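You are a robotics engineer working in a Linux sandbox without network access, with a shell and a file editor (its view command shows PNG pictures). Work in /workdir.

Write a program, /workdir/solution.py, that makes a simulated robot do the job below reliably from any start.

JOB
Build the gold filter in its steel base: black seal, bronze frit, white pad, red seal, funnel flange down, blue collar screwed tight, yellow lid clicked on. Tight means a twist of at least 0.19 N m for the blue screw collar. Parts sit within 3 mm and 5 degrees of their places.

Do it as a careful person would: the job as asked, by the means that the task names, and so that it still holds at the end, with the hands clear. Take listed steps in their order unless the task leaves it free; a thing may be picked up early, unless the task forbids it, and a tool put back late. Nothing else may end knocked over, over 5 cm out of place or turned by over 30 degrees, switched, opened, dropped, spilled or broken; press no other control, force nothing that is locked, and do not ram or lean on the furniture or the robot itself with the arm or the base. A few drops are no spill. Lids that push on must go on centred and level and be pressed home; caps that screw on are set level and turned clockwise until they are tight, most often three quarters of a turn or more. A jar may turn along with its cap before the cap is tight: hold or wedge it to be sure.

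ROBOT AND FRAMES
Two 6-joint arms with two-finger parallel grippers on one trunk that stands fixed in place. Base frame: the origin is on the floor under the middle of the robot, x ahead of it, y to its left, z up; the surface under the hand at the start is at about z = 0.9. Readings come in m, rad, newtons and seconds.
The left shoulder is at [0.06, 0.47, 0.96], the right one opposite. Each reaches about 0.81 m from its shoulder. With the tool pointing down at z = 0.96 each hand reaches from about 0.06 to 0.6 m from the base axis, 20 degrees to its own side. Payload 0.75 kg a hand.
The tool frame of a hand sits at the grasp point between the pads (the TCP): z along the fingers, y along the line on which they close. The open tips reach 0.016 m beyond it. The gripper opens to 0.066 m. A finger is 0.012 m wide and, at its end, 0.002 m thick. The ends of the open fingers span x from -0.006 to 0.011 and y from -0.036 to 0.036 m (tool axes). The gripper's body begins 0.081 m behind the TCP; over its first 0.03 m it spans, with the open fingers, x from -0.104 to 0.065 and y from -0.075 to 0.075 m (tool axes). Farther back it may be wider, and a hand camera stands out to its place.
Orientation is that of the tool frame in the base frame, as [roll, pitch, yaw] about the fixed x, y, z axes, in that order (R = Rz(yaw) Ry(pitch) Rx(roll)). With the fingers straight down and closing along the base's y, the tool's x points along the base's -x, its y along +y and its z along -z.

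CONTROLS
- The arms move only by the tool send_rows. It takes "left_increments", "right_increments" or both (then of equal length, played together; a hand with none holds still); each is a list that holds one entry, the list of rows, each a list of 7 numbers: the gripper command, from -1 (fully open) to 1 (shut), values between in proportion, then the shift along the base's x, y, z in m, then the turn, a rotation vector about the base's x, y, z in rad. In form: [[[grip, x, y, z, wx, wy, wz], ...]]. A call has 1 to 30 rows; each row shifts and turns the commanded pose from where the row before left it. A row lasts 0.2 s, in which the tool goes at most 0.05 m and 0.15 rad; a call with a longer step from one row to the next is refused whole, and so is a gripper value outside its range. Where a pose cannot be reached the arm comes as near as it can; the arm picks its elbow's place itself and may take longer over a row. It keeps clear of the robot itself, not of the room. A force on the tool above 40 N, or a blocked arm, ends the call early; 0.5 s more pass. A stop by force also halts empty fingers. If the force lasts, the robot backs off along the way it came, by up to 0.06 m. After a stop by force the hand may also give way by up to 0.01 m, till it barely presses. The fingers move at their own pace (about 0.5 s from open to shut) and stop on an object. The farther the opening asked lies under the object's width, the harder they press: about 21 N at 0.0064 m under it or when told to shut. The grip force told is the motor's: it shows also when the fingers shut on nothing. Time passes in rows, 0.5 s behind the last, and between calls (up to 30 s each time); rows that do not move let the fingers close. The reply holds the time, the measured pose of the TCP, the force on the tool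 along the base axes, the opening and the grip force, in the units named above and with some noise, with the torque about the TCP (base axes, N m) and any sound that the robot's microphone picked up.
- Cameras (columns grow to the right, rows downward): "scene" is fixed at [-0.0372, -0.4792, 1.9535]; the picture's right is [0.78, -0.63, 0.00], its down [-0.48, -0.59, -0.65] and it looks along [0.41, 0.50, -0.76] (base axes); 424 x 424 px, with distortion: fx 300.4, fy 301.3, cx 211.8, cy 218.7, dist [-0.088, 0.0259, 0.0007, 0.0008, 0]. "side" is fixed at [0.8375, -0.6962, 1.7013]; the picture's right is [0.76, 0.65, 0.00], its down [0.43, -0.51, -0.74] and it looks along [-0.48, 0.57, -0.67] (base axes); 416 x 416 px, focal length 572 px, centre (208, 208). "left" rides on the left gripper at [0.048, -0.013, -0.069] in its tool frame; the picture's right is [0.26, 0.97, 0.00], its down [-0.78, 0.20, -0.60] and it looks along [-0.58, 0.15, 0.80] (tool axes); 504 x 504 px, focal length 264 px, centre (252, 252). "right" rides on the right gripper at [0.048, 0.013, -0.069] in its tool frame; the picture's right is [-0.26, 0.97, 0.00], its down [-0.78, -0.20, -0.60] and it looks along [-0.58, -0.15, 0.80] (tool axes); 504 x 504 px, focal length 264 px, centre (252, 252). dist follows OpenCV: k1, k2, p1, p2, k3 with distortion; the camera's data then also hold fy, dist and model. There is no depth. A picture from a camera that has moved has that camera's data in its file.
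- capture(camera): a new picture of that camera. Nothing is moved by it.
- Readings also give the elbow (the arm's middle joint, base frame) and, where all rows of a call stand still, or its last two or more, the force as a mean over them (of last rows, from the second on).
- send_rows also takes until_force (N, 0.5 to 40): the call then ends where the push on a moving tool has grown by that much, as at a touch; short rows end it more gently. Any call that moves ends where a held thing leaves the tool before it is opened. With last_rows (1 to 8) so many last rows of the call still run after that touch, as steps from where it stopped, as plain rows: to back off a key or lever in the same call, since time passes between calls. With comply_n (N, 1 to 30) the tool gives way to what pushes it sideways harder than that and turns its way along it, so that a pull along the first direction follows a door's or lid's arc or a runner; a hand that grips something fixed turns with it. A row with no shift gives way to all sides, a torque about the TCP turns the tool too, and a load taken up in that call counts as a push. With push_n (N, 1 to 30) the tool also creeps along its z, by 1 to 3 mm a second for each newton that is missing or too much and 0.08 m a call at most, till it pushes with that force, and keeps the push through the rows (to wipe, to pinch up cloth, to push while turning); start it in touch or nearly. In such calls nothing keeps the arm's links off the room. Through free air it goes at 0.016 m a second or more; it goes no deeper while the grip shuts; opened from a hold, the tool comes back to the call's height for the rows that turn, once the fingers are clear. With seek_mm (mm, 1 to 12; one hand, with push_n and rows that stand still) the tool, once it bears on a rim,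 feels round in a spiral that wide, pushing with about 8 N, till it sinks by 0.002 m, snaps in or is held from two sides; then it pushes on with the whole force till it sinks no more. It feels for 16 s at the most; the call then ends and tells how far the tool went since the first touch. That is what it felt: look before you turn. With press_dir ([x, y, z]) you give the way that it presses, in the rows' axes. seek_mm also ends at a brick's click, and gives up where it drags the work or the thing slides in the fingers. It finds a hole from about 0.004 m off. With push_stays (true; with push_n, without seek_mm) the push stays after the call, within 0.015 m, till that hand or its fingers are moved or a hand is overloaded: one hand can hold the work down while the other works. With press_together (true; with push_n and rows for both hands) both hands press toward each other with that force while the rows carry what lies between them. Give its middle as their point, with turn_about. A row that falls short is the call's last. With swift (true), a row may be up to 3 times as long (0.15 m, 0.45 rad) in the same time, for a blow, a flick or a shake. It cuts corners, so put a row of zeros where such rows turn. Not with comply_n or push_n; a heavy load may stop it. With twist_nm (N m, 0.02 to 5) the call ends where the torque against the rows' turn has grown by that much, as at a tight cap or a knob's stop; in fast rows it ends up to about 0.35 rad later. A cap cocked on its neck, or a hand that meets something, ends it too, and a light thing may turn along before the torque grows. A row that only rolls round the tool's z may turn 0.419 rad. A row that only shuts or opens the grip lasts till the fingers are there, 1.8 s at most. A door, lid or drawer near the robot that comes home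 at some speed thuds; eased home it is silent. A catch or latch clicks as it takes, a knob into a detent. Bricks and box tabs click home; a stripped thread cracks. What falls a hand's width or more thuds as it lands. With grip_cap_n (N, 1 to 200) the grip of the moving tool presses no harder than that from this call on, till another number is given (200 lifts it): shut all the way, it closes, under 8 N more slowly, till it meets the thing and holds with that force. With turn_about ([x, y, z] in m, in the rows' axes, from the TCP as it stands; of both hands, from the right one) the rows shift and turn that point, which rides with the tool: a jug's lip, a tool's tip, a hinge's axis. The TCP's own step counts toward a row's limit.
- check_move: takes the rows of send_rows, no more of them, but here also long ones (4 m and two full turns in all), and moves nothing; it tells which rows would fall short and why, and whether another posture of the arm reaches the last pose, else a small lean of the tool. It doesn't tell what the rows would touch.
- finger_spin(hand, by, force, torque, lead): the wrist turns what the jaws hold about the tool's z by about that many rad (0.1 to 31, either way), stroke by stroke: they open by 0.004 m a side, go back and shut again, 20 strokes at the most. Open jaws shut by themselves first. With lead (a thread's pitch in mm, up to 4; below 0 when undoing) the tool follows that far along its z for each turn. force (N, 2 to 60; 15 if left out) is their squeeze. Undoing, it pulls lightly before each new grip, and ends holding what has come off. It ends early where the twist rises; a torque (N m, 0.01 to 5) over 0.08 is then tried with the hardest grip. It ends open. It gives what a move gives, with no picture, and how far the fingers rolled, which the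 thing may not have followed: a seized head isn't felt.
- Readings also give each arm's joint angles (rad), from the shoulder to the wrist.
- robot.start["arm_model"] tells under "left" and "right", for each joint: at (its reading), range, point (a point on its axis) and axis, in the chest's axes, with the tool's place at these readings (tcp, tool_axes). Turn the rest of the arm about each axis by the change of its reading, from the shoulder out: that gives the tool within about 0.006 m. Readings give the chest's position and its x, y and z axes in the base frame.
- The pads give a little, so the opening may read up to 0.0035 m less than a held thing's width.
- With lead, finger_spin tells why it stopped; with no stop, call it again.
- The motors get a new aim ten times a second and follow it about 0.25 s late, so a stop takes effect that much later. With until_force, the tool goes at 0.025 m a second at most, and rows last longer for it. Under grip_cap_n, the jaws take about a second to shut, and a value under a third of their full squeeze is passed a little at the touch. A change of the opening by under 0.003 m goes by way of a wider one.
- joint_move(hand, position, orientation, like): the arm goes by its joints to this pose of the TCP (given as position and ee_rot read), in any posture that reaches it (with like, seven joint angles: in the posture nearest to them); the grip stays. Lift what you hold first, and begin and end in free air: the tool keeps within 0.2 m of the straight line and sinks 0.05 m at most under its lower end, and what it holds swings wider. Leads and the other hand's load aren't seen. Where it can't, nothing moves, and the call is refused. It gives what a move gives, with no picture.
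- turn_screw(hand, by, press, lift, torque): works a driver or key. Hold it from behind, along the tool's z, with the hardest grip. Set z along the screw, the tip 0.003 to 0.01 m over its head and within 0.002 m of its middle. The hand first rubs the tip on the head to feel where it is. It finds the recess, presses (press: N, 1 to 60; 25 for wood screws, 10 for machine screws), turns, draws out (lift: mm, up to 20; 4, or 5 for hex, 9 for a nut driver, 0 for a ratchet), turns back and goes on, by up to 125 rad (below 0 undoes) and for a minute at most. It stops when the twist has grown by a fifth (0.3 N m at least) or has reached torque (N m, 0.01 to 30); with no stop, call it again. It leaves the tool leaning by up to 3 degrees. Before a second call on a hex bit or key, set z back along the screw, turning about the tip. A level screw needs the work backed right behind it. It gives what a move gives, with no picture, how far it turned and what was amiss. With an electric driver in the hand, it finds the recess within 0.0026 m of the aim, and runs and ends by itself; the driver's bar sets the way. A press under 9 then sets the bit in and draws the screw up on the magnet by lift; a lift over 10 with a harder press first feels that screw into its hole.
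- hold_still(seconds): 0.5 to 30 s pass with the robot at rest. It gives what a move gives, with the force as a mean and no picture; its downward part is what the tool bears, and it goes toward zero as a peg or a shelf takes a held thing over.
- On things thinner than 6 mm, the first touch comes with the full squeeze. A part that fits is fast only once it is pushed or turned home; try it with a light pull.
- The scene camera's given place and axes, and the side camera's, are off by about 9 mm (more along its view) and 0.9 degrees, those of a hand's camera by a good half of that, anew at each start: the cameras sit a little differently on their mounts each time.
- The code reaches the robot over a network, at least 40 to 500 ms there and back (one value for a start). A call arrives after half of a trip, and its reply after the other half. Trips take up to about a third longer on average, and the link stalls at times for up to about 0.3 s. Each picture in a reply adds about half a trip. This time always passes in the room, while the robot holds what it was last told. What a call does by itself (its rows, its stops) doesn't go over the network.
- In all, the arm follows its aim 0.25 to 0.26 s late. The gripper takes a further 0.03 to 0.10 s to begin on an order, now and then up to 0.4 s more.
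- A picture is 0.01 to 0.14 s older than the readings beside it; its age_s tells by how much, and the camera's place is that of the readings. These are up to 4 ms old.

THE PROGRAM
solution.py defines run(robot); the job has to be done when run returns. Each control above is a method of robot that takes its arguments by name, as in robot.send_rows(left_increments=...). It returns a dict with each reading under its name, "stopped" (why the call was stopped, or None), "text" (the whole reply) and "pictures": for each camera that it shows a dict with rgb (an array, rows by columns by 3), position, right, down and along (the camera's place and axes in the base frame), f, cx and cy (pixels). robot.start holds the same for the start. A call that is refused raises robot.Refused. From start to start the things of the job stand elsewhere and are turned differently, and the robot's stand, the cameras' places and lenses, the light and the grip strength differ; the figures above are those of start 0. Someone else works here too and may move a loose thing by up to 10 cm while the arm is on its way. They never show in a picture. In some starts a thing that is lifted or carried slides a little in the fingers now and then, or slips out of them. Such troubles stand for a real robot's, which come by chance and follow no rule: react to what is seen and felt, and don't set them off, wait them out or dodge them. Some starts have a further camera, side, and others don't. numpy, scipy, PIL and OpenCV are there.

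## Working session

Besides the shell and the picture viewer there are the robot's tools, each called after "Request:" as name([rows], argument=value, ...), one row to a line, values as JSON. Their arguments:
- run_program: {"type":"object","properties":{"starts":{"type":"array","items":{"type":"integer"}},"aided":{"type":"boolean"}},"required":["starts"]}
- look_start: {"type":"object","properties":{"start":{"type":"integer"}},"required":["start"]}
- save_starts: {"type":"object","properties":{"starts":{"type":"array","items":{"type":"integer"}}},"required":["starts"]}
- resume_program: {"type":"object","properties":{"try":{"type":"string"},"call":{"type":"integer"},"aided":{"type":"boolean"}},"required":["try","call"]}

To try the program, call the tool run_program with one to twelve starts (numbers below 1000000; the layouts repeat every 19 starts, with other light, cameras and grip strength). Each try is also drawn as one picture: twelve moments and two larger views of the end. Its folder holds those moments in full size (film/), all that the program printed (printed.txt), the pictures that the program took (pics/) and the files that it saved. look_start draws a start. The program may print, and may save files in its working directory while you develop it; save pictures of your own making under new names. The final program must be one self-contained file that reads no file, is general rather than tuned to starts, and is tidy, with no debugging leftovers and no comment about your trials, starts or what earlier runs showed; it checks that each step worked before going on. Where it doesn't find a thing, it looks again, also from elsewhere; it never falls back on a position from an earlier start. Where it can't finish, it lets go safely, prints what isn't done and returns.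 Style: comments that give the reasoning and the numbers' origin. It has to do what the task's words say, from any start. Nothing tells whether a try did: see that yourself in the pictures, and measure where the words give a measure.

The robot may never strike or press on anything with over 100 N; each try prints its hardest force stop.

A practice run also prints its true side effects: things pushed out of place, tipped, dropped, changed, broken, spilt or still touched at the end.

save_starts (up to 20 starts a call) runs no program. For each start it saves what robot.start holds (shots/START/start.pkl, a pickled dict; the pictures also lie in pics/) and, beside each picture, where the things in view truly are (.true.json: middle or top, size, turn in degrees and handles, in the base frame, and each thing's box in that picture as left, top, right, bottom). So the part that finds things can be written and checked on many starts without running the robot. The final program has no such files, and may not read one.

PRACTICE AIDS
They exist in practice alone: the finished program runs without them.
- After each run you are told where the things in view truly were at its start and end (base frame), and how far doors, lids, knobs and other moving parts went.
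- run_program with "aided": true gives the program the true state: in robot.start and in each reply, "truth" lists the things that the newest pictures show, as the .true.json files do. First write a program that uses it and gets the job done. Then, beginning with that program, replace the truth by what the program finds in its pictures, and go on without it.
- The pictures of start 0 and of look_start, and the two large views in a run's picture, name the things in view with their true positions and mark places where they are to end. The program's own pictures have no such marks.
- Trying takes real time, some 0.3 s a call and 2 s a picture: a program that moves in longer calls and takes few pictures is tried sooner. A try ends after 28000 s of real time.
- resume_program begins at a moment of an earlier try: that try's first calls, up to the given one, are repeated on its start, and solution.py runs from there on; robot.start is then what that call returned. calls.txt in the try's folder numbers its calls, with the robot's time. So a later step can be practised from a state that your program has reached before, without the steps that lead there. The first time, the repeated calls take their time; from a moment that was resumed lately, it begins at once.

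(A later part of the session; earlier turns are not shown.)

```bash
cd /workdir; ls; ls src dev tools; wc -l src/*.py; diff -r src /tmp/src_047 && echo same; cat build.py
```

```text
build.py
dev
old
pics
runs
shots
solution.py
src
start0
tools
view
dev:
__pycache__
all.py
bias.py
bias2.py
bias3.py
catch.py
catch2.py
discs.py
fing.py
flex.py
flex2.py
geo.py
held.py
heldb.py
heldset.py
helpers.py
hs.py
lib0.py
load.py
lost.py
lost2.py
mem.py
met.py
mz.py
plans.py
post.py
post2.py
rep.py
s1.py
slide.py
sup.py
sup2.py
tail.py
thr.py
well.py
x1.py
x2.py
x3.py
x4.py
x5.py
x6.py
x7.py
x8.py
x9.py
y1.py
y2.py
y3.py
y4.py
z1.py
z2.py
z3.py
z4.py

src:
a_head.py
b_shapes.py
c_vision.py
d_arm.py
e_world.py
f_job.py
g_steps.py

tools:
ed.py
mont.py
raw.py
show.py
table.py
   59 src/a_head.py
   85 src/b_shapes.py
  391 src/c_vision.py
  230 src/d_arm.py
  197 src/e_world.py
  348 src/f_job.py
  453 src/g_steps.py
 1763 total
same
import sys,glob
s=''.join(open(f).read() for f in sorted(glob.glob('/workdir/src/[a-y]_*.py')))
if len(sys.argv)>1: s+=open('/workdir/dev/tail.py').read()+open(sys.argv[1]).read()
open('/workdir/solution.py','w').write(s.rstrip('\n')+'\n'); compile(s,'solution.py','exec')
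```

```bash
cd /workdir; cat src/a_head.py src/b_shapes.py src/c_vision.py
```

```text
"""Assemble the gold filter in its steel base with two soft-jointed arms.

The joint readings put the hand millimetres and degrees from where it is, and the discs
have under a millimetre of play in the well. So all is steered by the hand cameras: every
part is a body of revolution whose outline is fitted to the picture, and one Kalman filter
turns these fits into the places of the parts and the errors of the joints.
"""
import copy

import cv2
import numpy as np
from scipy.spatial.transform import Rotation

MM = 0.001
DEG = np.pi / 180
BENCH = 0.9                      # height of the bench, from the task's description
UP = np.array([0.0, 0.0, 1.0])


class Trouble(Exception):
    """A step failed in a way that trying again does not mend."""


class Setback(Exception):
    """A step failed, but the part can be looked for and the step begun anew."""


def rot(vector):
    return cv2.Rodrigues(np.asarray(vector, float))[0]


def rotvec(R):
    return Rotation.from_matrix(R).as_rotvec()


def unit(v):
    return v / np.linalg.norm(v, axis=-1, keepdims=True)


def flat(v):
    """Length of the level part of a vector."""
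    return float(np.hypot(v[0], v[1]))


def swing(a, b):
    """Rotation vector of the shortest turn from direction a to direction b."""
    cross = np.cross(a, b)
    sine = np.linalg.norm(cross)
    return cross * (np.arctan2(sine, a @ b) / max(sine, 1e-12))


def angle(a, b):
    return float(np.linalg.norm(swing(a, b)))


def tool_axes(heading, tilt):
    """Fingers down, then tilted about their closing line to point along the heading."""
    return rot(UP * heading) @ rot([0, -tilt, 0]) @ np.diag([-1.0, 1.0, -1.0])


# ---------------------------------------------------------------- the parts

NEAR, FAR, ALL = 1, -1, 0        # which half of a circle, seen from the camera
OUTLINE, HOLE, CREASE = 1, -1, 0  # the part lies inside an edge, outside it, or on both sides


class Shape:
    """A body of revolution, given in mm from the middle of its underside.

    rings: circular edges (radius, height, half, kind); walls: upright outlines (radius, from, to);
    solids: hollow cylinders that hide things (bore, radius, from, to); face: a circle on its top side.
    Colours are (lightness, red - green, yellow - blue) in log units, less those of the bench:
    colour holds their lower and upper bounds on the face, tint the way in which the part
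    stands out from whatever is behind it.
    """

    def __init__(self, radius, height, rings, walls, solids, face, colour, tint, clear=False):
        self.radius, self.height = radius * MM, height * MM
        self.rings = [(r * MM, z * MM, half, kind) for r, z, half, kind in rings]
        self.walls = np.array(walls, float) * MM
        self.solids = np.array(solids, float) * MM
        self.face = np.array(face, float) * MM
        self.colour = np.array(colour, float)
        self.tint, self.clear = tint, clear
        self.held = self
        # The edge strength that makes a candidate: steel and clear plastic show fainter edges.
        self.likeness = 0.6 if height > 30 else 0.88

    def carrying(self, other, height):
        """This shape, partly hidden by another one that sits on its axis at this height."""
        laden = copy.copy(self)
        laden.solids = np.vstack([self.solids, other.solids + (0, 0, height, height)])
        return laden


def disc(radius, height, bore, colour, tint):
    rings = [(radius, height, FAR, OUTLINE), (radius, 0, NEAR, OUTLINE)]
    creases = [(radius, height, NEAR, CREASE)]
    if bore:
        rings += [(bore, height, NEAR, HOLE), (bore, 0, FAR, HOLE)]
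        creases += [(bore, height, FAR, CREASE)]
    body = ([], [(bore, radius, 0, height)], (16 if bore else 12, height), colour)
    shape = Shape(radius, height, rings, *body, tint)
    # From as near as in the fingers, the edges of its top side show too, and must not be taken for the outline.
    shape.held = Shape(radius, height, rings + creases, *body, tint)
    # The well's wall mirrors a disc that lies in it, so there its edges are sought without regard to its tint.
    shape.sunk = Shape(radius, height, rings, *body, None)
    return shape


# The edges as they show in close views from several sides (light parts look a little larger than dark ones).
SHAPES = {
    "black seal": disc(18.28, 3, 13.35, [(-1.6, -0.5), (-0.2, 0.08), (-0.4, -0.05)], (-1.2, 0, 0)),
    "bronze frit": disc(18.57, 4, 0, [(-1.1, -0.2), (0.16, 0.4), (0.3, 0.85)], (-0.2, 0.7, 0.7)),
    "white pad": disc(18.72, 2, 0, [(0.08, 0.8), (-0.18, 0.04), (-0.4, -0.06)], (2.0, 0, 0)),
    "red seal": disc(18.28, 3, 13.35, [(-1.0, 0.0), (0.45, 1.2), (0.0, 0.65)], (0, 1.4, 0)),
    "base": Shape(50, 60,
                  [(49.25, 24, FAR, CREASE), (49.35, 24.4, NEAR, CREASE), (50, 2.5, NEAR, CREASE),
                   (23.1, 28, NEAR, CREASE), (22.65, 60.2, FAR, CREASE), (20.7, 60, NEAR, CREASE),
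                   (19.25, 58.6, ALL, CREASE), (19.25, 44.1, FAR, CREASE), (3.9, 44.1, ALL, CREASE)],
                  [(50, 4, 21), (23.1, 30, 43)],
                  [(0, 49, 0, 24), (0, 22.9, 0, 44), (19.25, 22.8, 44, 58.5), (20.6, 22.5, 58, 60)],
                  (42, 24), [(-0.7, 0.6), (-0.15, 0.02), (-0.35, -0.09)], None),
    "funnel": Shape(22.5, 60,
                    [(19.9, 60, FAR, OUTLINE), (20, 59.8, NEAR, CREASE), (16.95, 60, ALL, CREASE),
                     (22.5, 8.3, FAR, OUTLINE), (22.5, 4.9, NEAR, OUTLINE),
                     (14.6, 8.9, NEAR, HOLE), (14.6, 4.5, FAR, HOLE)],
                    [(20, 25, 57)], [(0, 20, 4, 60)],
                    (18.5, 8), [(-0.4, 0.3), (-0.15, 0.02), (-0.3, -0.09)], (0, -3, -8), clear=True),
    "collar": Shape(28.5, 20,
                    [(28.15, 20, FAR, OUTLINE), (20.55, 20, NEAR, HOLE), (20.55, 20, FAR, CREASE),
                     (28.5, 0.45, NEAR, OUTLINE), (23.7, 0.45, FAR, HOLE)],
                    [(28.9, 3, 14)], [(23.9, 28.1, 1, 16.1), (20.55, 28.1, 16.1, 20)],
                    (24, 20), [(-1.2, 0.2), (-0.6, 0.0), (-1.6, -0.5)], (0, 0, -1.0)),
    "lid": Shape(23.5, 12,
                 [(23.35, 12, FAR, OUTLINE), (23.35, 12, NEAR, CREASE), (23.4, 0.5, NEAR, OUTLINE)],
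                 [(23.5, 2, 9)], [(0, 23.3, 1, 12)],
                 (14, 12), [(-0.5, 0.3), (-0.1, 0.19), (0.35, 1.7)], (0, 0, 1.0)),
}
DISCS = ("black seal", "bronze frit", "white pad", "red seal")
COLOURFUL = ("collar", "red seal", "bronze frit", "lid")
PEDESTAL = 15 * MM               # the discs lie on posts of this height
RIM, WELL_FLOOR = 60 * MM, 44 * MM           # heights on the base


# ---------------------------------------------------------------- pictures

FEATURES = np.array([[1 / 3, 1, 0.5], [1 / 3, -1, 0.5], [1 / 3, 0, -1]], np.float32)
WAYS = 16                        # edge directions told apart in the coarse search


def log_colour(rgb):
    # The 8 keeps the grain of dark pixels from passing for colour.
    return np.log(np.maximum(rgb, 0) + 8) @ FEATURES


class Picture:
    """One picture of a hand camera, with the joints and the opening at which it was taken."""

    def __init__(self, data, joints, opening):
        self.joints, self.opening = joints, opening
        self.f = data["f"]
        self.centre = np.array([data["cx"], data["cy"]]) - 0.5
        self.rgb = cv2.GaussianBlur(data["rgb"].astype(np.float32), (0, 0), 0.7)
        self.size = self.rgb.shape[0]
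        self.colour = log_colour(cv2.GaussianBlur(self.rgb, (0, 0), 0.8))
        self.slope = [cv2.Sobel(self.colour, -1, *d) / 8 for d in ((1, 0), (0, 1))]
        steps = self.contrast(self.rgb[:, 2:] - self.rgb[:, :-2]) / 2
        self.grain = max(float(np.median(steps)), 0.3)
        self.free = np.ones((self.size, self.size), np.uint8)
        self.eye, self.axes = np.zeros(3), np.eye(3)
        self.maps = {}

    @staticmethod
    def contrast(step):
        # Colour counts more than lightness: it has less grain, and shadows do not change it.
        return np.linalg.norm((step @ FEATURES) * np.float32([1, 1.2, 1.5]), axis=-1)

    def project(self, points):
        local = (points - self.eye) @ self.axes
        return local[..., :2] / np.maximum(local[..., 2:], 1e-3) * self.f + self.centre

    def rays(self, pixels):
        xy = (np.asarray(pixels, float) - self.centre) / self.f
        return unit(np.concatenate([xy, np.ones_like(xy[..., :1])], -1) @ self.axes.T)

    def shows(self, pixels):
        """Which pixels lie in the picture and clear of the fingers."""
        inside = (pixels.min(-1) > 3) & (pixels.max(-1) < self.size - 4)
        at = np.clip(pixels, 0, self.size - 1).round().astype(int)
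        return inside & (self.free[at[..., 1], at[..., 0]] > 0)

    def unmask(self):
        self.free[:] = 1
        self.maps.clear()

    def colour_at(self, pixels):
        at = np.clip(pixels, 0, self.size - 1).round().astype(int)
        return self.colour[at[..., 1], at[..., 0]]

    def nearest_edges(self, pixels, normals, reach, signs, tint, lenience=0.0):
        """For each point, how far along its normal the likeliest edge lies, and whether there is one.

        An edge across which the tint changes the wrong way counts by the lenience (0 to 1).
        """
        t = np.arange(-np.ceil(reach) - 1, np.ceil(reach) + 1.1, 0.5)
        across = (pixels[:, None] + normals[:, None] * t[:, None]).astype(np.float32)
        along = (normals[:, None, ::-1] * [-1, 1]).astype(np.float32)
        profile = sum(cv2.remap(self.rgb, across + k * along, None, cv2.INTER_CUBIC,
                                borderMode=cv2.BORDER_REPLICATE) for k in (-1.5, -0.5, 0.5, 1.5)) / 4
        slope = self.contrast(profile[:, 2:] - profile[:, :-2])
        before, here, after = slope[:, :-2], slope[:, 1:-1], slope[:, 2:]
        peak = (here >= before) & (here > after) & (here > 2 * self.grain) & (abs(t[2:-2]) <= reach)
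        merit = peak * np.minimum(here, 15) * np.exp(-(t[2:-2] / reach) ** 2)
        if tint is not None:
            tinted = log_colour(profile) @ np.float32(tint)
            merit *= np.where((tinted[:, :-4] - tinted[:, 4:]) * signs[:, None] >= 0, 1, lenience)
        best = (np.arange(len(pixels)), merit.argmax(1))
        bend = np.minimum(before - 2 * here + after, -1e-6)[best]
        offset = t[2:-2][best[1]] + 0.25 * (before - after)[best] / bend
        found = merit[best] > 0
        return np.where(found, offset, 0), found

    def edge_map(self, way, tint):
        """Between -100 and 100: how much each pixel is an edge facing this way. Clutter averages to 0."""
        key = (way if tint else way % (WAYS // 2), tint)
        if key not in self.maps:
            c, s = np.cos(2 * np.pi * way / WAYS).item(), np.sin(2 * np.pi * way / WAYS).item()
            du, dv = self.slope
            if tint:
                strength = -((du * c + dv * s) @ np.float32(tint)) / 0.12
            else:
                weight = np.float32([1, 4, 4])
                strength = (np.sqrt((du * c + dv * s) ** 2 @ weight) - np.sqrt((dv * c - du * s) ** 2 @ weight)) / 0.035
            self.maps[key] = np.pad((np.clip(strength, -1, 1) * 100 * self.free).round().astype(np.int8), self.size // 4)
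        return self.maps[key]


def covered(points, eye, solids):
    """Which points these hollow cylinders hide from the eye (all in their frame)."""
    margin = -0.3 * MM           # so that a surface does not hide the edges that lie on it
    ray = points - eye
    rise = np.where(abs(ray[:, 2]) < 1e-9, 1e-9, ray[:, 2])
    closest = -(ray[:, :2] @ eye[:2]) / np.maximum((ray[:, :2] ** 2).sum(1), 1e-12)
    hidden = np.zeros(len(points), bool)

    def radius(t):
        return np.linalg.norm(eye[:2] + ray[:, :2] * t[:, None], axis=1)

    for bore, outer, low, high in solids:
        a, b = (low - margin - eye[2]) / rise, (high + margin - eye[2]) / rise
        enter, leave = np.maximum(np.minimum(a, b), 0), np.minimum(np.maximum(a, b), 1)
        hidden |= ((enter < leave) & (radius(np.clip(closest, enter, leave)) < outer + margin)
                   & (np.maximum(radius(enter), radius(leave)) > (bore - margin if bore else -1)))
    return hidden


class Outline:
    """The edge points of a shape at a pose that the picture should show.

    change holds how far each moves along its normal, in pixels, for a shift of the shape
    and for a tilt about its own x and y. others are the (shape, place, axes) that may hide it.
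    """

    def __init__(self, picture, shape, place, axes, others=(), spacing=3.0):
        eye = (picture.eye - place) @ axes
        facing = np.arctan2(eye[1], eye[0])
        per_metre = picture.f / np.linalg.norm(eye) / spacing
        parts = []
        for r, z, half, kind in shape.rings:
            side = np.arccos(min(r / max(flat(eye), 1e-6), 1))
            first, span = {NEAR: (-side, 2 * side), FAR: (side, 2 * (np.pi - side)), ALL: (0, 2 * np.pi)}[half]
            count = int(min(r * span * per_metre, 10 * span))
            parts.append((facing + first + span * (np.arange(count) + 0.5) / max(count, 1), r, z, 0, kind))
        for r, low, high in shape.walls:
            side = np.arccos(min(r / max(flat(eye), 1e-6), 1))
            count = int(min((high - low) * per_metre * np.sin(side) * flat(eye) / np.linalg.norm(eye), 20))
            for turn in (-side, side):
                parts.append((np.full(count, facing + turn), r, np.linspace(low, high, count), 1, OUTLINE))
        table = np.vstack([np.stack(np.broadcast_arrays(*part, k), 1) for k, part in enumerate(parts)])
        turn, r, z, upright, kind, group = table.T
        outward = np.stack([np.cos(turn), np.sin(turn), 0 * turn], 1)
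        local = outward * r[:, None] + UP * z[:, None]
        tangent = np.where(upright[:, None] > 0, UP, np.cross(UP, outward)) @ axes.T
        arms = local @ axes.T
        points = place + arms

        # The plane through the eye and the edge gives the edge's normal in the picture.
        plane = np.cross(points - picture.eye, tangent)
        plane *= np.where((plane * (outward @ axes.T)).sum(1) < 0, -1, 1)[:, None]
        plane /= np.maximum(np.linalg.norm(plane @ picture.axes[:, :2], axis=1), 1e-12)[:, None]
        depth = (points - picture.eye) @ picture.axes[:, 2]
        shift = plane * (picture.f / np.maximum(depth, 1e-3))[:, None]
        pixels = picture.project(points)

        keep = depth > 0.02
        if not shape.clear:
            keep &= ~covered(local, eye, shape.solids)
        self.whole = int(keep.sum())
        keep &= picture.shows(pixels)
        for other, at, turned in others:
            keep &= ~covered((points - at) @ turned, (picture.eye - at) @ turned, other.solids)
        self.pixels = pixels[keep]
        self.normals = (plane @ picture.axes[:, :2])[keep]
        self.change = np.hstack([shift, np.cross(arms, shift) @ axes[:, :2]])[keep]
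        self.signs = kind[keep] * (shape.tint is not None)
        self.groups = group[keep].astype(int)


def search(picture, shape, place, axes, across, along, others=(), in_view=0.0):
    """Slide the outline over the picture (across, in pixels) and along the line of sight (in m).

    Returns the best mean edge strength (1 at most) and the place that gave it.
    """
    middle = axes[:, 2] * shape.height / 2
    sight = place + middle - picture.eye
    distance = np.linalg.norm(sight)
    step = distance ** 2 / (picture.f * max(shape.radius, shape.height / 2))   # one pixel of size
    steps = int(along / step + 0.5)
    w, pad = int(np.ceil(across)), picture.size // 4
    best = (-1.0, place)
    for k in range(-steps, steps + 1):
        scale = 1 + k * step / distance
        line = Outline(picture, shape, picture.eye + sight * scale - middle, axes, others)
        if len(line.pixels) < max(12, in_view * line.whole):
            continue
        ways = np.round(np.arctan2(line.normals[:, 1], line.normals[:, 0]) / (2 * np.pi) * WAYS).astype(int)
        total = np.zeros((2 * w + 1, 2 * w + 1), np.int32)
        for (u, v), way, sign in zip(line.pixels.round().astype(int) + pad, ways, line.signs):
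            way = (way + (WAYS // 2 if sign < 0 else 0)) % WAYS
            total += picture.edge_map(way, shape.tint if sign else None)[v - w:v + w + 1, u - w:u + w + 1]
        v, u = np.unravel_index(total.argmax(), total.shape)
        score = total[v, u] / len(line.pixels) / 100
        if score > best[0]:
            ray = picture.rays(picture.project(place + middle) + (u - w, v - w))
            best = (float(score), picture.eye + ray * distance * scale - middle)
    return best


def tilted(axes, tilt):
    return axes @ rot([tilt[0], tilt[1], 0])


# Tilts from which to start a fit, which finds its own way over some 8 degrees.
LEVEL = [(0, 0)]
NEARLY_LEVEL = LEVEL + list(np.array([(3, 0), (-3, 0), (0, 3), (0, -3)]) * DEG)
ANY_TILT = LEVEL + [rot(UP * turn)[:2, 0] * tilt * DEG for tilt, count in ((12, 6), (25, 10), (40, 12))
                    for turn in np.linspace(0, 2 * np.pi, count, endpoint=False)]


def robust_step(change, offsets, prior, pull, scale):
    """Least squares with a prior, in which stray edges lose their say (Cauchy weights)."""
    step = np.zeros(change.shape[1])
    for _ in range(4):
        weight = 1 / (1 + ((offsets - change @ step) / scale) ** 2) / max(scale, 0.6) ** 2
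        information = change.T @ (change * weight[:, None]) + prior
        step = np.linalg.solve(information, change.T @ (weight * offsets) - prior @ pull)
    return step, information


class Fit:
    """Refines a pose on the picture's edges, from a start near it and under a prior about (place, axes).

    Gives the correction (shift, tilt), its covariance, the share of the outline that is in view,
    and the support: the share of that which lies on an edge.
    """

    def __init__(self, picture, shape, place, axes, covariance, start, others, lenience):
        self.correction, self.covariance = np.array(start, float), covariance
        self.support = self.in_view = self.surprise = 0.0
        # Blur and shading move each edge as a whole by some 0.3 pixels: that is estimated along.
        edges = len(shape.rings) + 2 * len(shape.walls)
        prior = np.eye(5 + edges) / 0.3 ** 2
        prior[:5, :5] = np.linalg.inv(covariance)
        for reach in (3.5, 3, 2, 2, 1.5):
            self.place, self.axes = place + self.correction[:3], tilted(axes, self.correction[3:])
            line = Outline(picture, shape, self.place, self.axes, others)
            if len(line.pixels) < 12:
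                return
            offsets, found = picture.nearest_edges(line.pixels, line.normals, reach, line.signs, shape.tint, lenience)
            change = np.hstack([line.change, np.eye(edges)[line.groups]])
            step, information = robust_step(change[found], offsets[found], prior,
                                            np.r_[self.correction, np.zeros(edges)], reach / 3)
            self.correction += step[:5]
        self.place, self.axes = place + self.correction[:3], tilted(axes, self.correction[3:])
        self.covariance = np.linalg.inv(information)[:5, :5]
        self.in_view = len(found) / line.whole
        self.support = float(np.mean(found & (abs(offsets - line.change @ step[:5]) < 0.9)))
        self.surprise = float(np.sqrt(self.correction @ prior[:5, :5] @ self.correction))

    def merit(self, in_view=0.0):
        """The support, less a little for straying from the expected pose; 0 if it strays far or shows too little."""
        return self.support - 0.01 * self.surprise if self.in_view > in_view and self.surprise < 6 else 0.0


def face_colour(picture, shape, place, axes, others=()):
    """The median colour of a shape's top side, or None if too little of it is in view."""
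    turn = np.linspace(0, 2 * np.pi, 40, endpoint=False)
    radius, height = shape.face
    points = place + (radius * np.stack([np.cos(turn), np.sin(turn), 0 * turn], 1) + UP * height) @ axes.T
    pixels = picture.project(points)
    keep = picture.shows(pixels)
    for other, at, turned in others:
        keep &= ~covered((points - at) @ turned, (picture.eye - at) @ turned, other.solids)
    return np.median(picture.colour_at(pixels[keep]), 0) if keep.sum() >= 8 else None


def find_bench(picture):
    """The bench's colour and the area that it spans: the convex hull of the large beige patches."""
    colours = picture.colour[::4, ::4][picture.free[::4, ::4] > 0]
    colours = colours[colours[:, 0] > np.percentile(colours[:, 0], 35)]
    colours = colours[colours[:, 2] < np.median(colours[:, 2]) + 0.45]           # not the lid or the frit
    bench = np.median(colours[colours[:, 2] > np.percentile(colours[:, 2], 90) - 0.08], 0)
    beige = np.all(abs(picture.colour - bench) < (0.45, 0.06, 0.08), -1) * picture.free
    beige = cv2.morphologyEx(beige, cv2.MORPH_OPEN, np.ones((9, 9), np.uint8))
    _, labels, stats, _ = cv2.connectedComponentsWithStats(beige)
    large = np.flatnonzero(stats[1:, cv2.CC_STAT_AREA] > 1500) + 1
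    area = np.zeros_like(beige)
    if len(large):
        cv2.fillConvexPoly(area, cv2.convexHull(cv2.findNonZero(np.isin(labels, large).astype(np.uint8))), 1)
    return bench, area


def find_post(picture):
    """The near corner of the hood's left post: it stands out by 0.07 m where the dark worktop behind the bench ends."""
    ground = np.stack(np.mgrid[0.35:0.75:0.003, -0.15:0.55:0.003], -1)
    pixels = picture.project(np.insert(ground, 2, BENCH, -1))
    dark = picture.shows(pixels) & (picture.colour_at(pixels)[..., 0] < find_bench(picture)[0][0] - 0.75)
    dark = cv2.morphologyEx(dark.astype(np.uint8), cv2.MORPH_OPEN, np.ones((7, 7), np.uint8))
    count, labels, stats, _ = cv2.connectedComponentsWithStats(dark)
    if count < 2:
        return None
    worktop = ground[labels == stats[1:, cv2.CC_STAT_AREA].argmax() + 1]
    return worktop[(worktop @ (-1, 1)).argmax()] - (0.07, 0)


def in_range(colour, shape):
    return np.all((colour > shape.colour[:, 0]) & (colour < shape.colour[:, 1]), -1)


def candidates(picture, shape, level, tilts):
    """(place, tilt) on the bench, at about this level, at which a shape's outline and colour show: best first."""
    bench, area = find_bench(picture)
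    likeness = shape.likeness * (1 if tilts is LEVEL else 0.75)      # what leans on something is partly hidden by it
    coloured = in_range(picture.colour - bench, shape) * picture.free * area
    tile = 36
    found = []
    for v in range(tile // 2, picture.size, tile):
        for u in range(tile // 2, picture.size, tile):
            ray = picture.rays((u, v))
            if ray[2] > -0.4:
                continue
            distance = (level + shape.height / 2 - picture.eye[2]) / ray[2]
            size = shape.radius * picture.f / distance
            w = int(size) + tile // 2
            if coloured[max(v - w, 0):v + w, max(u - w, 0):u + w].sum() < 0.4 * size ** 2:
                continue
            # An arm that has seen nothing yet may misjudge the distance by a tenth.
            score, place = search(picture, shape, picture.eye + ray * distance - UP * shape.height / 2, np.eye(3),
                                  tile // 2 + 1, 0.1 * distance, in_view=0.5)
            if score < 0.6 * likeness:
                continue
            middle, poses = place + UP * shape.height / 2, []
            for tilt in tilts:
                axes = tilted(np.eye(3), tilt)
                start = middle - axes[:, 2] * shape.height / 2
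                poses.append((*search(picture, shape, start, axes, 4, 0.05 * distance, in_view=0.7), tilt, axes))
            score, place, tilt, axes = max(poses, key=lambda pose: pose[0])
            colour = face_colour(picture, shape, place, axes)
            foot = np.clip(picture.project(place), 0, picture.size - 1).astype(int)
            if score > likeness and colour is not None and in_range(colour - bench, shape) and area[foot[1], foot[0]]:
                found.append((score, place, tilt))
    return [pose for _, *pose in sorted(found, key=lambda item: -item[0])]


# ---------------------------------------------------------------- the fingers in the picture

def finger_points(corners, side, opening):
    """Points of one finger (mm; y counts from its inner face) in the tool frame."""
    points = np.array(corners, float) * MM
    points[:, 1] = side * (points[:, 1] + opening / 2)
    return points


# Corners of a finger in the tool frame, fitted to its edges at six openings.
TIP_NEAR, TIP_OUTER, TIP_FAR = (8.4, 0, 16), (8.4, 1.7, 16), (-1.4, 0, 15.7)
ROOT_FAR, ROOT_OUTER = (-14.25, 3.55, -20), (15.5, 17.75, -20)
FINGER_HULL = [TIP_NEAR, TIP_OUTER, TIP_FAR, (-1.4, 2, 16), ROOT_OUTER, (17, 0, -20),
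               (-30, 6, -62), (-30, 38, -62), (26, 40, -55), (26, 0, -55)]


def mask_fingers(picture, mount):
    """Marks the pixels that the fingers may cover."""
    picture.eye, picture.axes = mount
    for side in (1, -1):
        hull = cv2.convexHull(picture.project(finger_points(FINGER_HULL, side, picture.opening)).round().astype(np.int32))
        cv2.fillConvexPoly(picture.free, hull, 0)
    picture.free = cv2.erode(picture.free, np.ones((7, 7), np.uint8))


def fit_mount(pictures, eye, axes):
    """The camera's true place and axes in the tool frame, from the edges of the open fingers in its pictures."""
    picture = pictures[0]
    points, lines = [], []
    for side in (1, -1):
        inside = finger_points([(2, 6, -10)], side, picture.opening)[0]
        for a, b, count in ((TIP_NEAR, TIP_FAR, 8), (TIP_FAR, ROOT_FAR, 24), (TIP_OUTER, ROOT_OUTER, 24)):
            a, b = finger_points([a, b], side, picture.opening)
            points += list(np.linspace(a, b, count + 2)[1:-1])
            lines += [(b - a) * np.sign(np.cross(a - eye, b - a) @ (a - inside))] * count
    points = np.array(points)

    def edges(moved):
        picture.eye, picture.axes = eye + moved[:3], rot(moved[3:]) @ axes
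        rays = points - picture.eye
        plane = np.cross(rays, lines)
        plane /= np.linalg.norm(plane @ picture.axes[:, :2], axis=1)[:, None]
        shift = plane * (picture.f / (rays @ picture.axes[:, 2]))[:, None]
        return picture.project(points), plane @ picture.axes[:, :2], -np.hstack([shift, np.cross(rays, shift)])

    # Try every offset up to 18 mm for the one that has dark fingers inside the edges and light outside.
    normals = edges(np.zeros(6))[1]
    grid = np.mgrid[-18:18.1:1.5, -18:18.1:1.5, -18:18.1:1.5].reshape(3, -1).T * MM
    pixels = picture.project(points - grid[:, None])
    score = sum(np.clip(p.colour_at(pixels + 4 * normals)[..., 0] - p.colour_at(pixels - 4 * normals)[..., 0], -1, 1).sum(1)
                for p in pictures)
    moved = np.r_[grid[score.argmax()], 0, 0, 0]
    prior = np.diag(np.repeat([1 / (5 * MM), 1 / (0.35 * DEG)], 3) ** 2)    # the mount's scatter
    for reach in (7, 6, 4, 3, 2, 2, 1.5):
        pixels, normals, change = edges(moved)
        offsets, found = map(np.concatenate, zip(*(
            p.nearest_edges(pixels, normals, reach, np.ones(len(pixels)), (-1, 0, 0)) for p in pictures)))
        moved += robust_step(np.tile(change, (len(pictures), 1))[found], offsets[found], prior, moved, reach / 3)[0]
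    return eye + moved[:3], rot(moved[3:]) @ axes
```

```bash
cd /workdir; cat src/d_arm.py src/e_world.py
```

```text
# ---------------------------------------------------------------- the arms

JOINTS = [0, 1, 3, 4, 5, 6]      # the readings list seven angles; the third is a placeholder
ELBOW, ROLL = 2, 5
# Friction lets a joint rest this far (rad) behind its command; measured by reversing each joint.
PLAY = np.array([1.5, 11, 6, 1.5, 1.5, 2]) * 1e-3
SINKING = np.array([0, 1, 1, 0, 0, 0])       # the way in which the joints lag while the hand presses down
FULL_OPENING = 0.066
OPEN, SHUT = -1.0, 1.0


def pushing(force):
    return {"push_n": force, "press_dir": [0, 0, -1]}


def camera_axes(data):
    return Rotation.from_matrix(np.column_stack([data["right"], data["down"], data["along"]])).as_matrix()


class Arm:
    """One arm. Poses are true ones as far as they are known: of the readings plus their estimated errors."""

    def __init__(self, robot, side, heard):
        self.robot, self.side, self.heard = robot, side, heard
        start = robot.start
        model = start["arm_model"][side]
        chest, turned = np.array(start["chest position"]), np.array(start["chest axes"]).T
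        self.at = np.array(model["at"])[JOINTS]
        self.axis = unit(np.array(model["axis"])[JOINTS] @ turned.T)
        self.point = np.array(model["point"])[JOINTS] @ turned.T + chest
        self.tcp = turned @ model["tcp"] + chest
        self.tool = Rotation.from_matrix(turned @ np.array(model["tool_axes"]).T).as_matrix()
        self.limits = np.array(model["range"])[JOINTS]
        self.shoulder = self.point[1]
        self.wrist = (self.point[4] - self.tcp) @ self.tool
        self.span = np.linalg.norm(self.point[ELBOW] - self.shoulder) + np.linalg.norm(self.point[4] - self.point[ELBOW])
        self.offset = np.zeros(6)        # the readings' lasting error
        self.flex = np.zeros(6)          # and the part of it that changes with the posture
        self.grip = OPEN
        self.width = None                # of the part in the fingers
        self.bench = None                # the bench's colour in this hand's camera
        self.bumps = []                  # poses at which the hand has met something unforeseen
        self.read(start)
        self.command = self.last_seen_from = self.joints
        self.mount = self.given_mount = self.mount_in(start["pictures"][side])

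    def read(self, reply):
        self.reply = reply
        self.joints = np.array(reply[self.side + "_joint angles"])[JOINTS]
        self.match(np.array(reply[self.side + "_position"]),
                   Rotation.from_euler("xyz", reply[self.side + "_ee_rot"]).as_matrix())
        self.opening = reply[self.side + "_gripper_width"]
        self.heard += [line for line in reply["text"].splitlines() if line.startswith("heard")]

    def match(self, place, axes):
        """Brings the angles in line with a pose of the tool, which is told with more digits than they are."""
        at, turned, spins, pivots = self.forward(self.joints)
        lever = 0.1                      # a radian counts as much as this many metres
        J = np.hstack([np.cross(spins, at - pivots), lever * spins]).T
        miss = np.r_[place - at, lever * rotvec(axes @ turned.T)]
        self.joints = self.joints + np.linalg.solve(J.T @ J + 0.02 ** 2 * np.eye(6), J.T @ miss)

    def mount_in(self, data):
        """The camera's place and axes in the tool frame, going by a picture's data and the present readings."""
        place, axes = self.forward(self.joints)[:2]
        return (data["position"] - place) @ axes, axes.T @ camera_axes(data)

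    def forward(self, joints):
        """Place and axes of the tool at these angles, with each joint's axis and a point on it."""
        R, t = np.eye(3), np.zeros(3)
        axes, points = [], []
        for axis, point, turn in zip(self.axis, self.point, joints - self.at):
            axes.append(R @ axis)
            points.append(R @ point + t)
            step = rot(axis * turn)
            t = t + R @ (point - step @ point)
            R = R @ step
        return R @ self.tcp + t, R @ self.tool, np.array(axes), np.array(points)

    def true(self, joints=None):
        return self.forward((self.joints if joints is None else joints) + self.offset + self.flex)

    def pose(self, point=(0, 0, 0)):
        """Where a point of the tool frame is now, and the tool's axes."""
        place, axes = self.true()[:2]
        return place + axes @ point, axes

    def solve(self, place, axes, point=(0, 0, 0), near=None):
        """The readings at which a point of the tool frame has this pose; None if it is out of reach."""
        if np.linalg.norm(place + axes @ (self.wrist - point) - self.shoulder) > self.span - 1 * MM:
            return None
        joints = (self.joints if near is None else near).copy()
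        for _ in range(50):
            at, turned, spins, pivots = self.true(joints)
            at = at + turned @ point
            miss = np.r_[place - at, rotvec(axes @ turned.T)]
            if abs(miss).max() < 1e-5:
                inside = (joints > self.limits[:, 0] + 0.05) & (joints < self.limits[:, 1] - 0.05)
                return joints if inside.all() else None
            J = np.hstack([np.cross(spins, at - pivots), spins]).T
            step = np.linalg.solve(J.T @ J + 1e-6 * np.eye(6), J.T @ miss)
            joints += step * min(1, 0.3 / abs(step).max())
            joints[ELBOW] = max(joints[ELBOW], 0.05)
        return None

    def heading(self, place):
        return float(np.arctan2(*(place - self.shoulder)[1::-1]))

    def posture(self, place, axes):
        """Angles to start solving from: the arm turned to the place, elbow up, wrist down."""
        heading = self.heading(place)
        facing = np.arctan2(axes[1, 1], axes[0, 1]) - np.pi / 2
        return np.array([heading, 0.5, 1.0, 0, 1.2, (heading - facing + np.pi) % (2 * np.pi) - np.pi])

    def rows(self, commands):
        """The rows that lead through these commanded angles."""
        poses = [self.forward(command)[:2] for command in commands]
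        return [[self.grip, *(b[0] - a[0]), *rotvec(b[1] @ a[1].T)] for a, b in zip(poses, poses[1:])]

    def send(self, rows, **options):
        """Plays these rows. Returns whether they ran to their end; a stop that was not asked for is a setback."""
        try:
            self.read(self.robot.send_rows(**{self.side + "_increments": [np.array(rows, float).tolist()]}, **options))
        except self.robot.Refused as refusal:
            raise Setback(refusal) from None
        stopped = self.reply["stopped"]
        if stopped or "push_n" in options:
            self.command = self.joints + SINKING * PLAY
        if self.width is not None and (not self.holds(self.width) or "left the tool" in str(stopped)):
            self.width = None
            raise Setback("it slipped out of the fingers")
        if stopped and not {"twist_nm", "seek_mm"} & set(options):
            self.bumps.append(self.pose())
            raise Setback(stopped)
        return not stopped

    def holds(self, width):
        # The pads give by up to 3.5 mm.
        return -5 * MM < self.opening - width < 2.5 * MM

    def follow(self, path, **options):
        """Goes through these joint readings, a row each. Returns whether it got to their end.

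        A joint that turns back stands still until its command has crossed its play, which would
        bend the path by up to 15 mm. So the play is taken up first, and wherever a joint turns back.
        """
        for first in range(0, len(path), 26):
            before = self.joints
            lag = np.clip((self.command - before) / PLAY, -1, 1)
            commands = [before + lag * PLAY]
            last = before if first == 0 else path[first - 1]
            for k, joints in enumerate(path[first:first + 26]):
                lag = np.where(abs(joints - last) > 3e-4, np.sign(joints - last), lag)
                if k == 0:
                    commands.append(before + lag * PLAY)
                commands.append(joints + lag * PLAY)
                last = joints
            self.command = commands[-1]
            if abs(last - before).max() < 0.03 and not options:
                # The controller overlooks very small steps; a brief roll of the wrist makes it solve anew.
                commands += [self.command + np.eye(6)[ROLL] * turn for turn in (0.04, -0.04, 0)]
            if not self.send(self.rows(commands), **options):
                return False
        return True

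    def line(self, place, axes, point=(0, 0, 0), pace=0.03, start=None):
        """Joint readings along the straight way to a pose, with at most the pace (m) to a row."""
        joints = self.joints if start is None else start
        here, turned = self.true(joints)[:2]
        here = here + turned @ point
        turn = rotvec(axes @ turned.T)
        count = int(max(np.linalg.norm(place - here) / pace, np.linalg.norm(turn) / min(0.11, 8 * pace))) + 1
        path = []
        for share in np.arange(1, count + 1) / count:
            joints = self.solve(here + share * (place - here), rot(share * turn) @ turned, point, joints)
            if joints is None:
                raise Setback(f"the {self.side} arm does not reach {np.round(place, 3)}")
            path.append(joints)
        return path

    def go(self, place, axes, point=(0, 0, 0), pace=0.03, **options):
        return self.follow(self.line(place, axes, point, pace), **options)

    def shift(self, by, pace=0.02, **options):
        place, axes = self.pose()
        return self.go(place + by, axes, pace=pace, **options)

    def settle(self, place, axes, point, sideways, upright):
        """Corrects by the readings till the point is within these distances of the place.

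        The big joints move in jerks of a millimetre or two at the hand, the wrist's in a third of that.
        So once the height is right, the wrist alone mends the rest, for a fraction of a degree of tilt.
        """
        for corrected in range(6):
            at, turned, spins, pivots = self.true()
            # In free air the joints' friction reads as 0.2 N m at the most. An overshoot ends with the first correction.
            if corrected and np.linalg.norm(self.reply[self.side + "_moment"]) > 0.55:
                self.bumps.append((at, turned))
                raise Setback("the hand is up against something")
            at = at + turned @ point
            miss = place - at
            if abs(miss[2]) > upright or flat(miss) > 3.5 * MM or np.linalg.norm(rotvec(axes @ turned.T)) > 2 * DEG:
                self.go(place, axes, point, pace=0.01)
            elif flat(miss) > sideways:
                J = np.cross(spins, at - pivots).T[:2]
                ease = np.array([0.02, 0, 0, 1, 1, 0])
                self.follow([self.joints + 0.8 * ease * (J.T @ np.linalg.solve(J * ease @ J.T, miss[:2]))])
            else:
                return

    def press(self, force, rows=8, **options):
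        """Lets the tool sink until it presses down with this force."""
        self.send([[self.grip, 0, 0, 0, 0, 0, 0]] * rows, **pushing(force), **options)

    def set_grip(self, grip, **options):
        self.grip, self.width = grip, None
        self.send([[grip, 0, 0, 0, 0, 0, 0]], **options)

    def capture(self, at_rest=False):
        """A picture. The joints creep on after a move, so their readings are renewed from the camera's place."""
        if at_rest:
            self.read(self.robot.hold_still(seconds=1.5))
        data = self.robot.capture(camera=self.side)["pictures"][self.side]
        if at_rest:
            self.given_mount = self.mount_in(data)
        axes = camera_axes(data) @ self.given_mount[1].T
        self.match(data["position"] - axes @ self.given_mount[0], axes)
        return Picture(data, self.joints, self.opening)


# ---------------------------------------------------------------- what is where

OFFSET_SPREAD = 2.0 * DEG        # per joint: the hand is "2 to 6 degrees" from its reading
FLEX_SPREAD = 0.45 * DEG         # per joint: what is left when lasting offsets are fitted over many postures
TICK_SPREAD = 0.0005             # rad: the encoders count in steps of 0.0015
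FIT_FLOOR = np.diag(np.repeat([0.15 * MM, 0.15 * DEG], [3, 2]) ** 2)     # no single fit is trusted more


class Thing:
    """A part: the middle of its underside and its axes, in the frame of its holder (a hand, the base, or none)."""

    def __init__(self, name, index):
        self.name, self.shape, self.index = name, SHAPES[name], index
        self.place, self.axes = np.zeros(3), np.eye(3)
        self.holder, self.known = None, False
        self.level = (BENCH + PEDESTAL * (name in DISCS), 0.5 * MM)      # where to look for it, and the doubt
        self.may_lean = False

    def lose(self):
        """Forgets the part's place. It may now lie on the bench or on something low, and a flat one may lean."""
        self.holder, self.known = None, False
        self.level = (BENCH + PEDESTAL / 2 * (self.name in DISCS), 8 * MM)
        self.may_lean = self.shape.height < self.shape.radius

    def lie(self):
        """The turn from standing upright to how the part lies."""
        return rot(swing(UP, self.pose()[1][:, 2]))

    def pose(self, point=(0, 0, 0)):
        """Where a point of the part is in the robot's base frame, and the part's axes."""
        place = self.place + self.axes @ point
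        if self.holder is None:
            return place, self.axes
        at, turned = self.holder.pose(place)
        return at, turned @ self.axes


class World:
    """A Kalman filter over both arms' joint errors and each part's place and tilt."""

    def __init__(self, arms):
        self.arms = arms
        self.offsets = {arm: 12 * k + np.arange(6) for k, arm in enumerate(arms)}
        self.things = {name: Thing(name, 12 * len(arms) + 5 * k + np.arange(5)) for k, name in enumerate(SHAPES)}
        self.base = self.things["base"]
        spread = np.tile(np.repeat([OFFSET_SPREAD, FLEX_SPREAD], 6), len(arms))
        self.P = np.diag(np.r_[spread, np.zeros(5 * len(SHAPES))] ** 2)

    def put(self, thing, place, axes, sideways, upright, tilt, holder=None):
        """Starts a part's estimate afresh at this pose (base frame), with these doubts."""
        if holder is not None:
            at, turned = holder.pose()
            place, axes = (place - at) @ turned, turned.T @ axes
        thing.place, thing.axes, thing.holder, thing.known = np.array(place), np.array(axes), holder, True
        self.P[thing.index, :] = self.P[:, thing.index] = 0
        self.doubt(thing, sideways, upright, tilt)

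    def doubt(self, thing, sideways, upright, tilt):
        self.P[thing.index, thing.index] += np.array([sideways, sideways, upright, tilt, tilt]) ** 2

    def prepare(self, arm, picture):
        """Lets the flex drift with the move since the arm's last picture, and places the camera."""
        moved = np.linalg.norm(picture.joints - arm.last_seen_from)
        arm.last_seen_from = picture.joints
        kept = np.exp(-(moved / 0.8) ** 2)
        flex = self.offsets[arm] + 6
        arm.flex = arm.flex * kept
        self.P[flex, :] *= kept
        self.P[:, flex] *= kept
        self.P[flex, flex] += (1 - kept ** 2) * FLEX_SPREAD ** 2 + TICK_SPREAD ** 2
        mask_fingers(picture, arm.mount)
        self.aim(arm, picture)

    @staticmethod
    def aim(arm, picture):
        place, axes = arm.true(picture.joints)[:2]
        picture.eye, picture.axes = place + axes @ arm.mount[0], axes @ arm.mount[1]

    def laden(self, thing):
        """The part's shape, partly hidden by what sits on it."""
        shape = thing.shape.held if thing.holder in self.arms else thing.shape
        for other in self.things.values():
            if other.holder is thing:
                shape = shape.carrying(other.shape, other.place[2])
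        return shape

    def others(self, thing):
        """The shapes and poses of the other parts that may hide it."""
        place = thing.pose()[0]
        near = [(other.shape, *other.pose()) for other in self.things.values() if other.known
                and thing not in (other, other.holder) and not (other.name in DISCS and other.holder is self.base)]
        return [item for item in near if flat(item[1] - place) < 0.15]

    def sensitivity(self, arm, picture, thing):
        """How the part's pose, as this camera sees it, changes with the filter's state."""
        place, axes = thing.pose()

        def turning(spins, pivots):
            return np.hstack([np.cross(spins, place - pivots), spins @ axes[:, :2]]).T

        H = np.zeros((5, len(self.P)))
        H[:, thing.index] = np.eye(5)
        holder = thing.holder
        if holder is not None:
            H[:3, thing.index[:3]] = holder.pose()[1]
        if isinstance(holder, Thing):
            H[:3, holder.index[:3]] = np.eye(3)
            H[:, holder.index[3:]] = turning(holder.axes.T[:2], holder.place)
        if holder is not arm:
            H[:, self.offsets[arm]] = H[:, self.offsets[arm] + 6] = -turning(*arm.true(picture.joints)[2:])
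        return H

    def measure(self, arm, picture, thing, tilts=LEVEL, hint=None):
        """The best fit of a part near its expected pose, or near a hinted place. The filter is left as it is."""
        place, axes = thing.pose()
        H = self.sensitivity(arm, picture, thing)
        S = H @ self.P @ H.T + FIT_FLOOR
        sight = place - picture.eye
        distance = np.linalg.norm(sight)
        sideways = np.eye(3) - np.outer(sight, sight) / distance ** 2
        across = 3 * np.sqrt(np.linalg.eigvalsh(sideways @ S[:3, :3] @ sideways)[-1]) * picture.f / distance
        along = 3 * np.sqrt(sight @ S[:3, :3] @ sight) / distance
        shape, others = self.laden(thing), self.others(thing) if hint is None else ()
        # Only the bench is a known background; a part in the hand or on the base may lie against anything.
        lenience = 0 if thing.holder is None else 0.5
        fits = []
        for tilt in tilts:
            best = hint if hint is not None else search(picture, shape, place, tilted(axes, tilt),
                                                        np.clip(across, 3, 45), min(along, 0.12 * distance), others)[1]
            start = np.r_[best - place, tilt + S[3:, :3] @ np.linalg.solve(S[:3, :3], best - place)]
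            fits.append(Fit(picture, shape, place, axes, S, start, others, lenience))
        if hint is None and np.linalg.norm(best - place) > 1.5 * MM:
            fits.append(Fit(picture, shape, place, axes, S, np.zeros(5), others, lenience))
        fit = max(fits, key=Fit.merit)
        fit.sensitivity, fit.expected = H, S
        return fit

    def accept(self, arm, picture, fit):
        gain = self.P @ fit.sensitivity.T @ np.linalg.inv(fit.expected)
        self.P -= gain @ (fit.expected - fit.covariance) @ gain.T
        self.P = (self.P + self.P.T) / 2
        step = gain @ fit.correction
        for each, index in self.offsets.items():
            each.offset, each.flex = each.offset + step[index], each.flex + step[index + 6]
        for thing in self.things.values():
            thing.place, thing.axes = thing.place + step[thing.index[:3]], tilted(thing.axes, step[thing.index[3:]])
        self.aim(arm, picture)

    def track(self, arm, picture, thing, in_view=0.35, support=0.58, **options):
        """Looks for a part where it is expected, and learns from it if it is there."""
        fit = self.measure(arm, picture, thing, **options)
        if not options and fit.in_view > in_view and fit.support < 0.66:
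            # In a new posture the arm may flex by more than it usually does, which would spoil the fit.
            sure, flex = self.P.copy(), self.offsets[arm] + 6
            self.P[flex, flex] += (2 * FLEX_SPREAD) ** 2
            wider = self.measure(arm, picture, thing, NEARLY_LEVEL)
            if wider.merit(in_view) > max(fit.support + 0.15, support + 0.1):
                fit = wider
            else:
                self.P = sure
        seen = fit.merit(in_view) > support
        if seen:
            self.accept(arm, picture, fit)
        return seen

    def in_line_with_work(self, eye, point):
        """Whether what is seen at this point may lie in the well or on the parts that stand in it."""
        if not self.base.known:
            return False
        mounted = [thing for thing in self.things.values() if thing.holder is self.base]
        top = max([RIM] + [thing.place[2] + thing.shape.height for thing in mounted])
        axis = np.array([self.base.pose((0, 0, z))[0] for z in np.linspace(WELL_FLOOR, top, 8)])
        return np.linalg.norm(np.cross(axis - eye, unit(point - eye)), axis=1).min() < 0.02

    def discover(self, arm, picture, thing):
        """Looks for a loose part all over the picture."""
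        level, level_doubt = thing.level
        # The base's well or the collar's hole can pass for a part that has no colour of its own.
        taken = [other for other in self.things.values() if other.known and other is not thing
                 and other.holder is None and thing.name not in COLOURFUL]
        tilts, tilt_doubt = (ANY_TILT, 20 * DEG) if thing.may_lean and not thing.known else (LEVEL, 0.2 * DEG)
        for place, tilt in candidates(picture, self.laden(thing), level, tilts)[:4]:
            if thing is not self.base and self.in_line_with_work(picture.eye, place + UP * thing.shape.height / 2):
                continue
            ray = place - picture.eye
            standing = picture.eye + ray * (level - picture.eye[2]) / ray[2]
            if any(flat(standing - other.place) < 0.8 * (thing.shape.radius + other.shape.radius) for other in taken):
                continue
            was_known = thing.known
            if not was_known:
                self.put(thing, standing, np.eye(3), 0.01, level_doubt, tilt_doubt)
            if self.track(arm, picture, thing, 0.7, tilts=[tilt], hint=place):
                return True
            thing.known = was_known
        return False
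```

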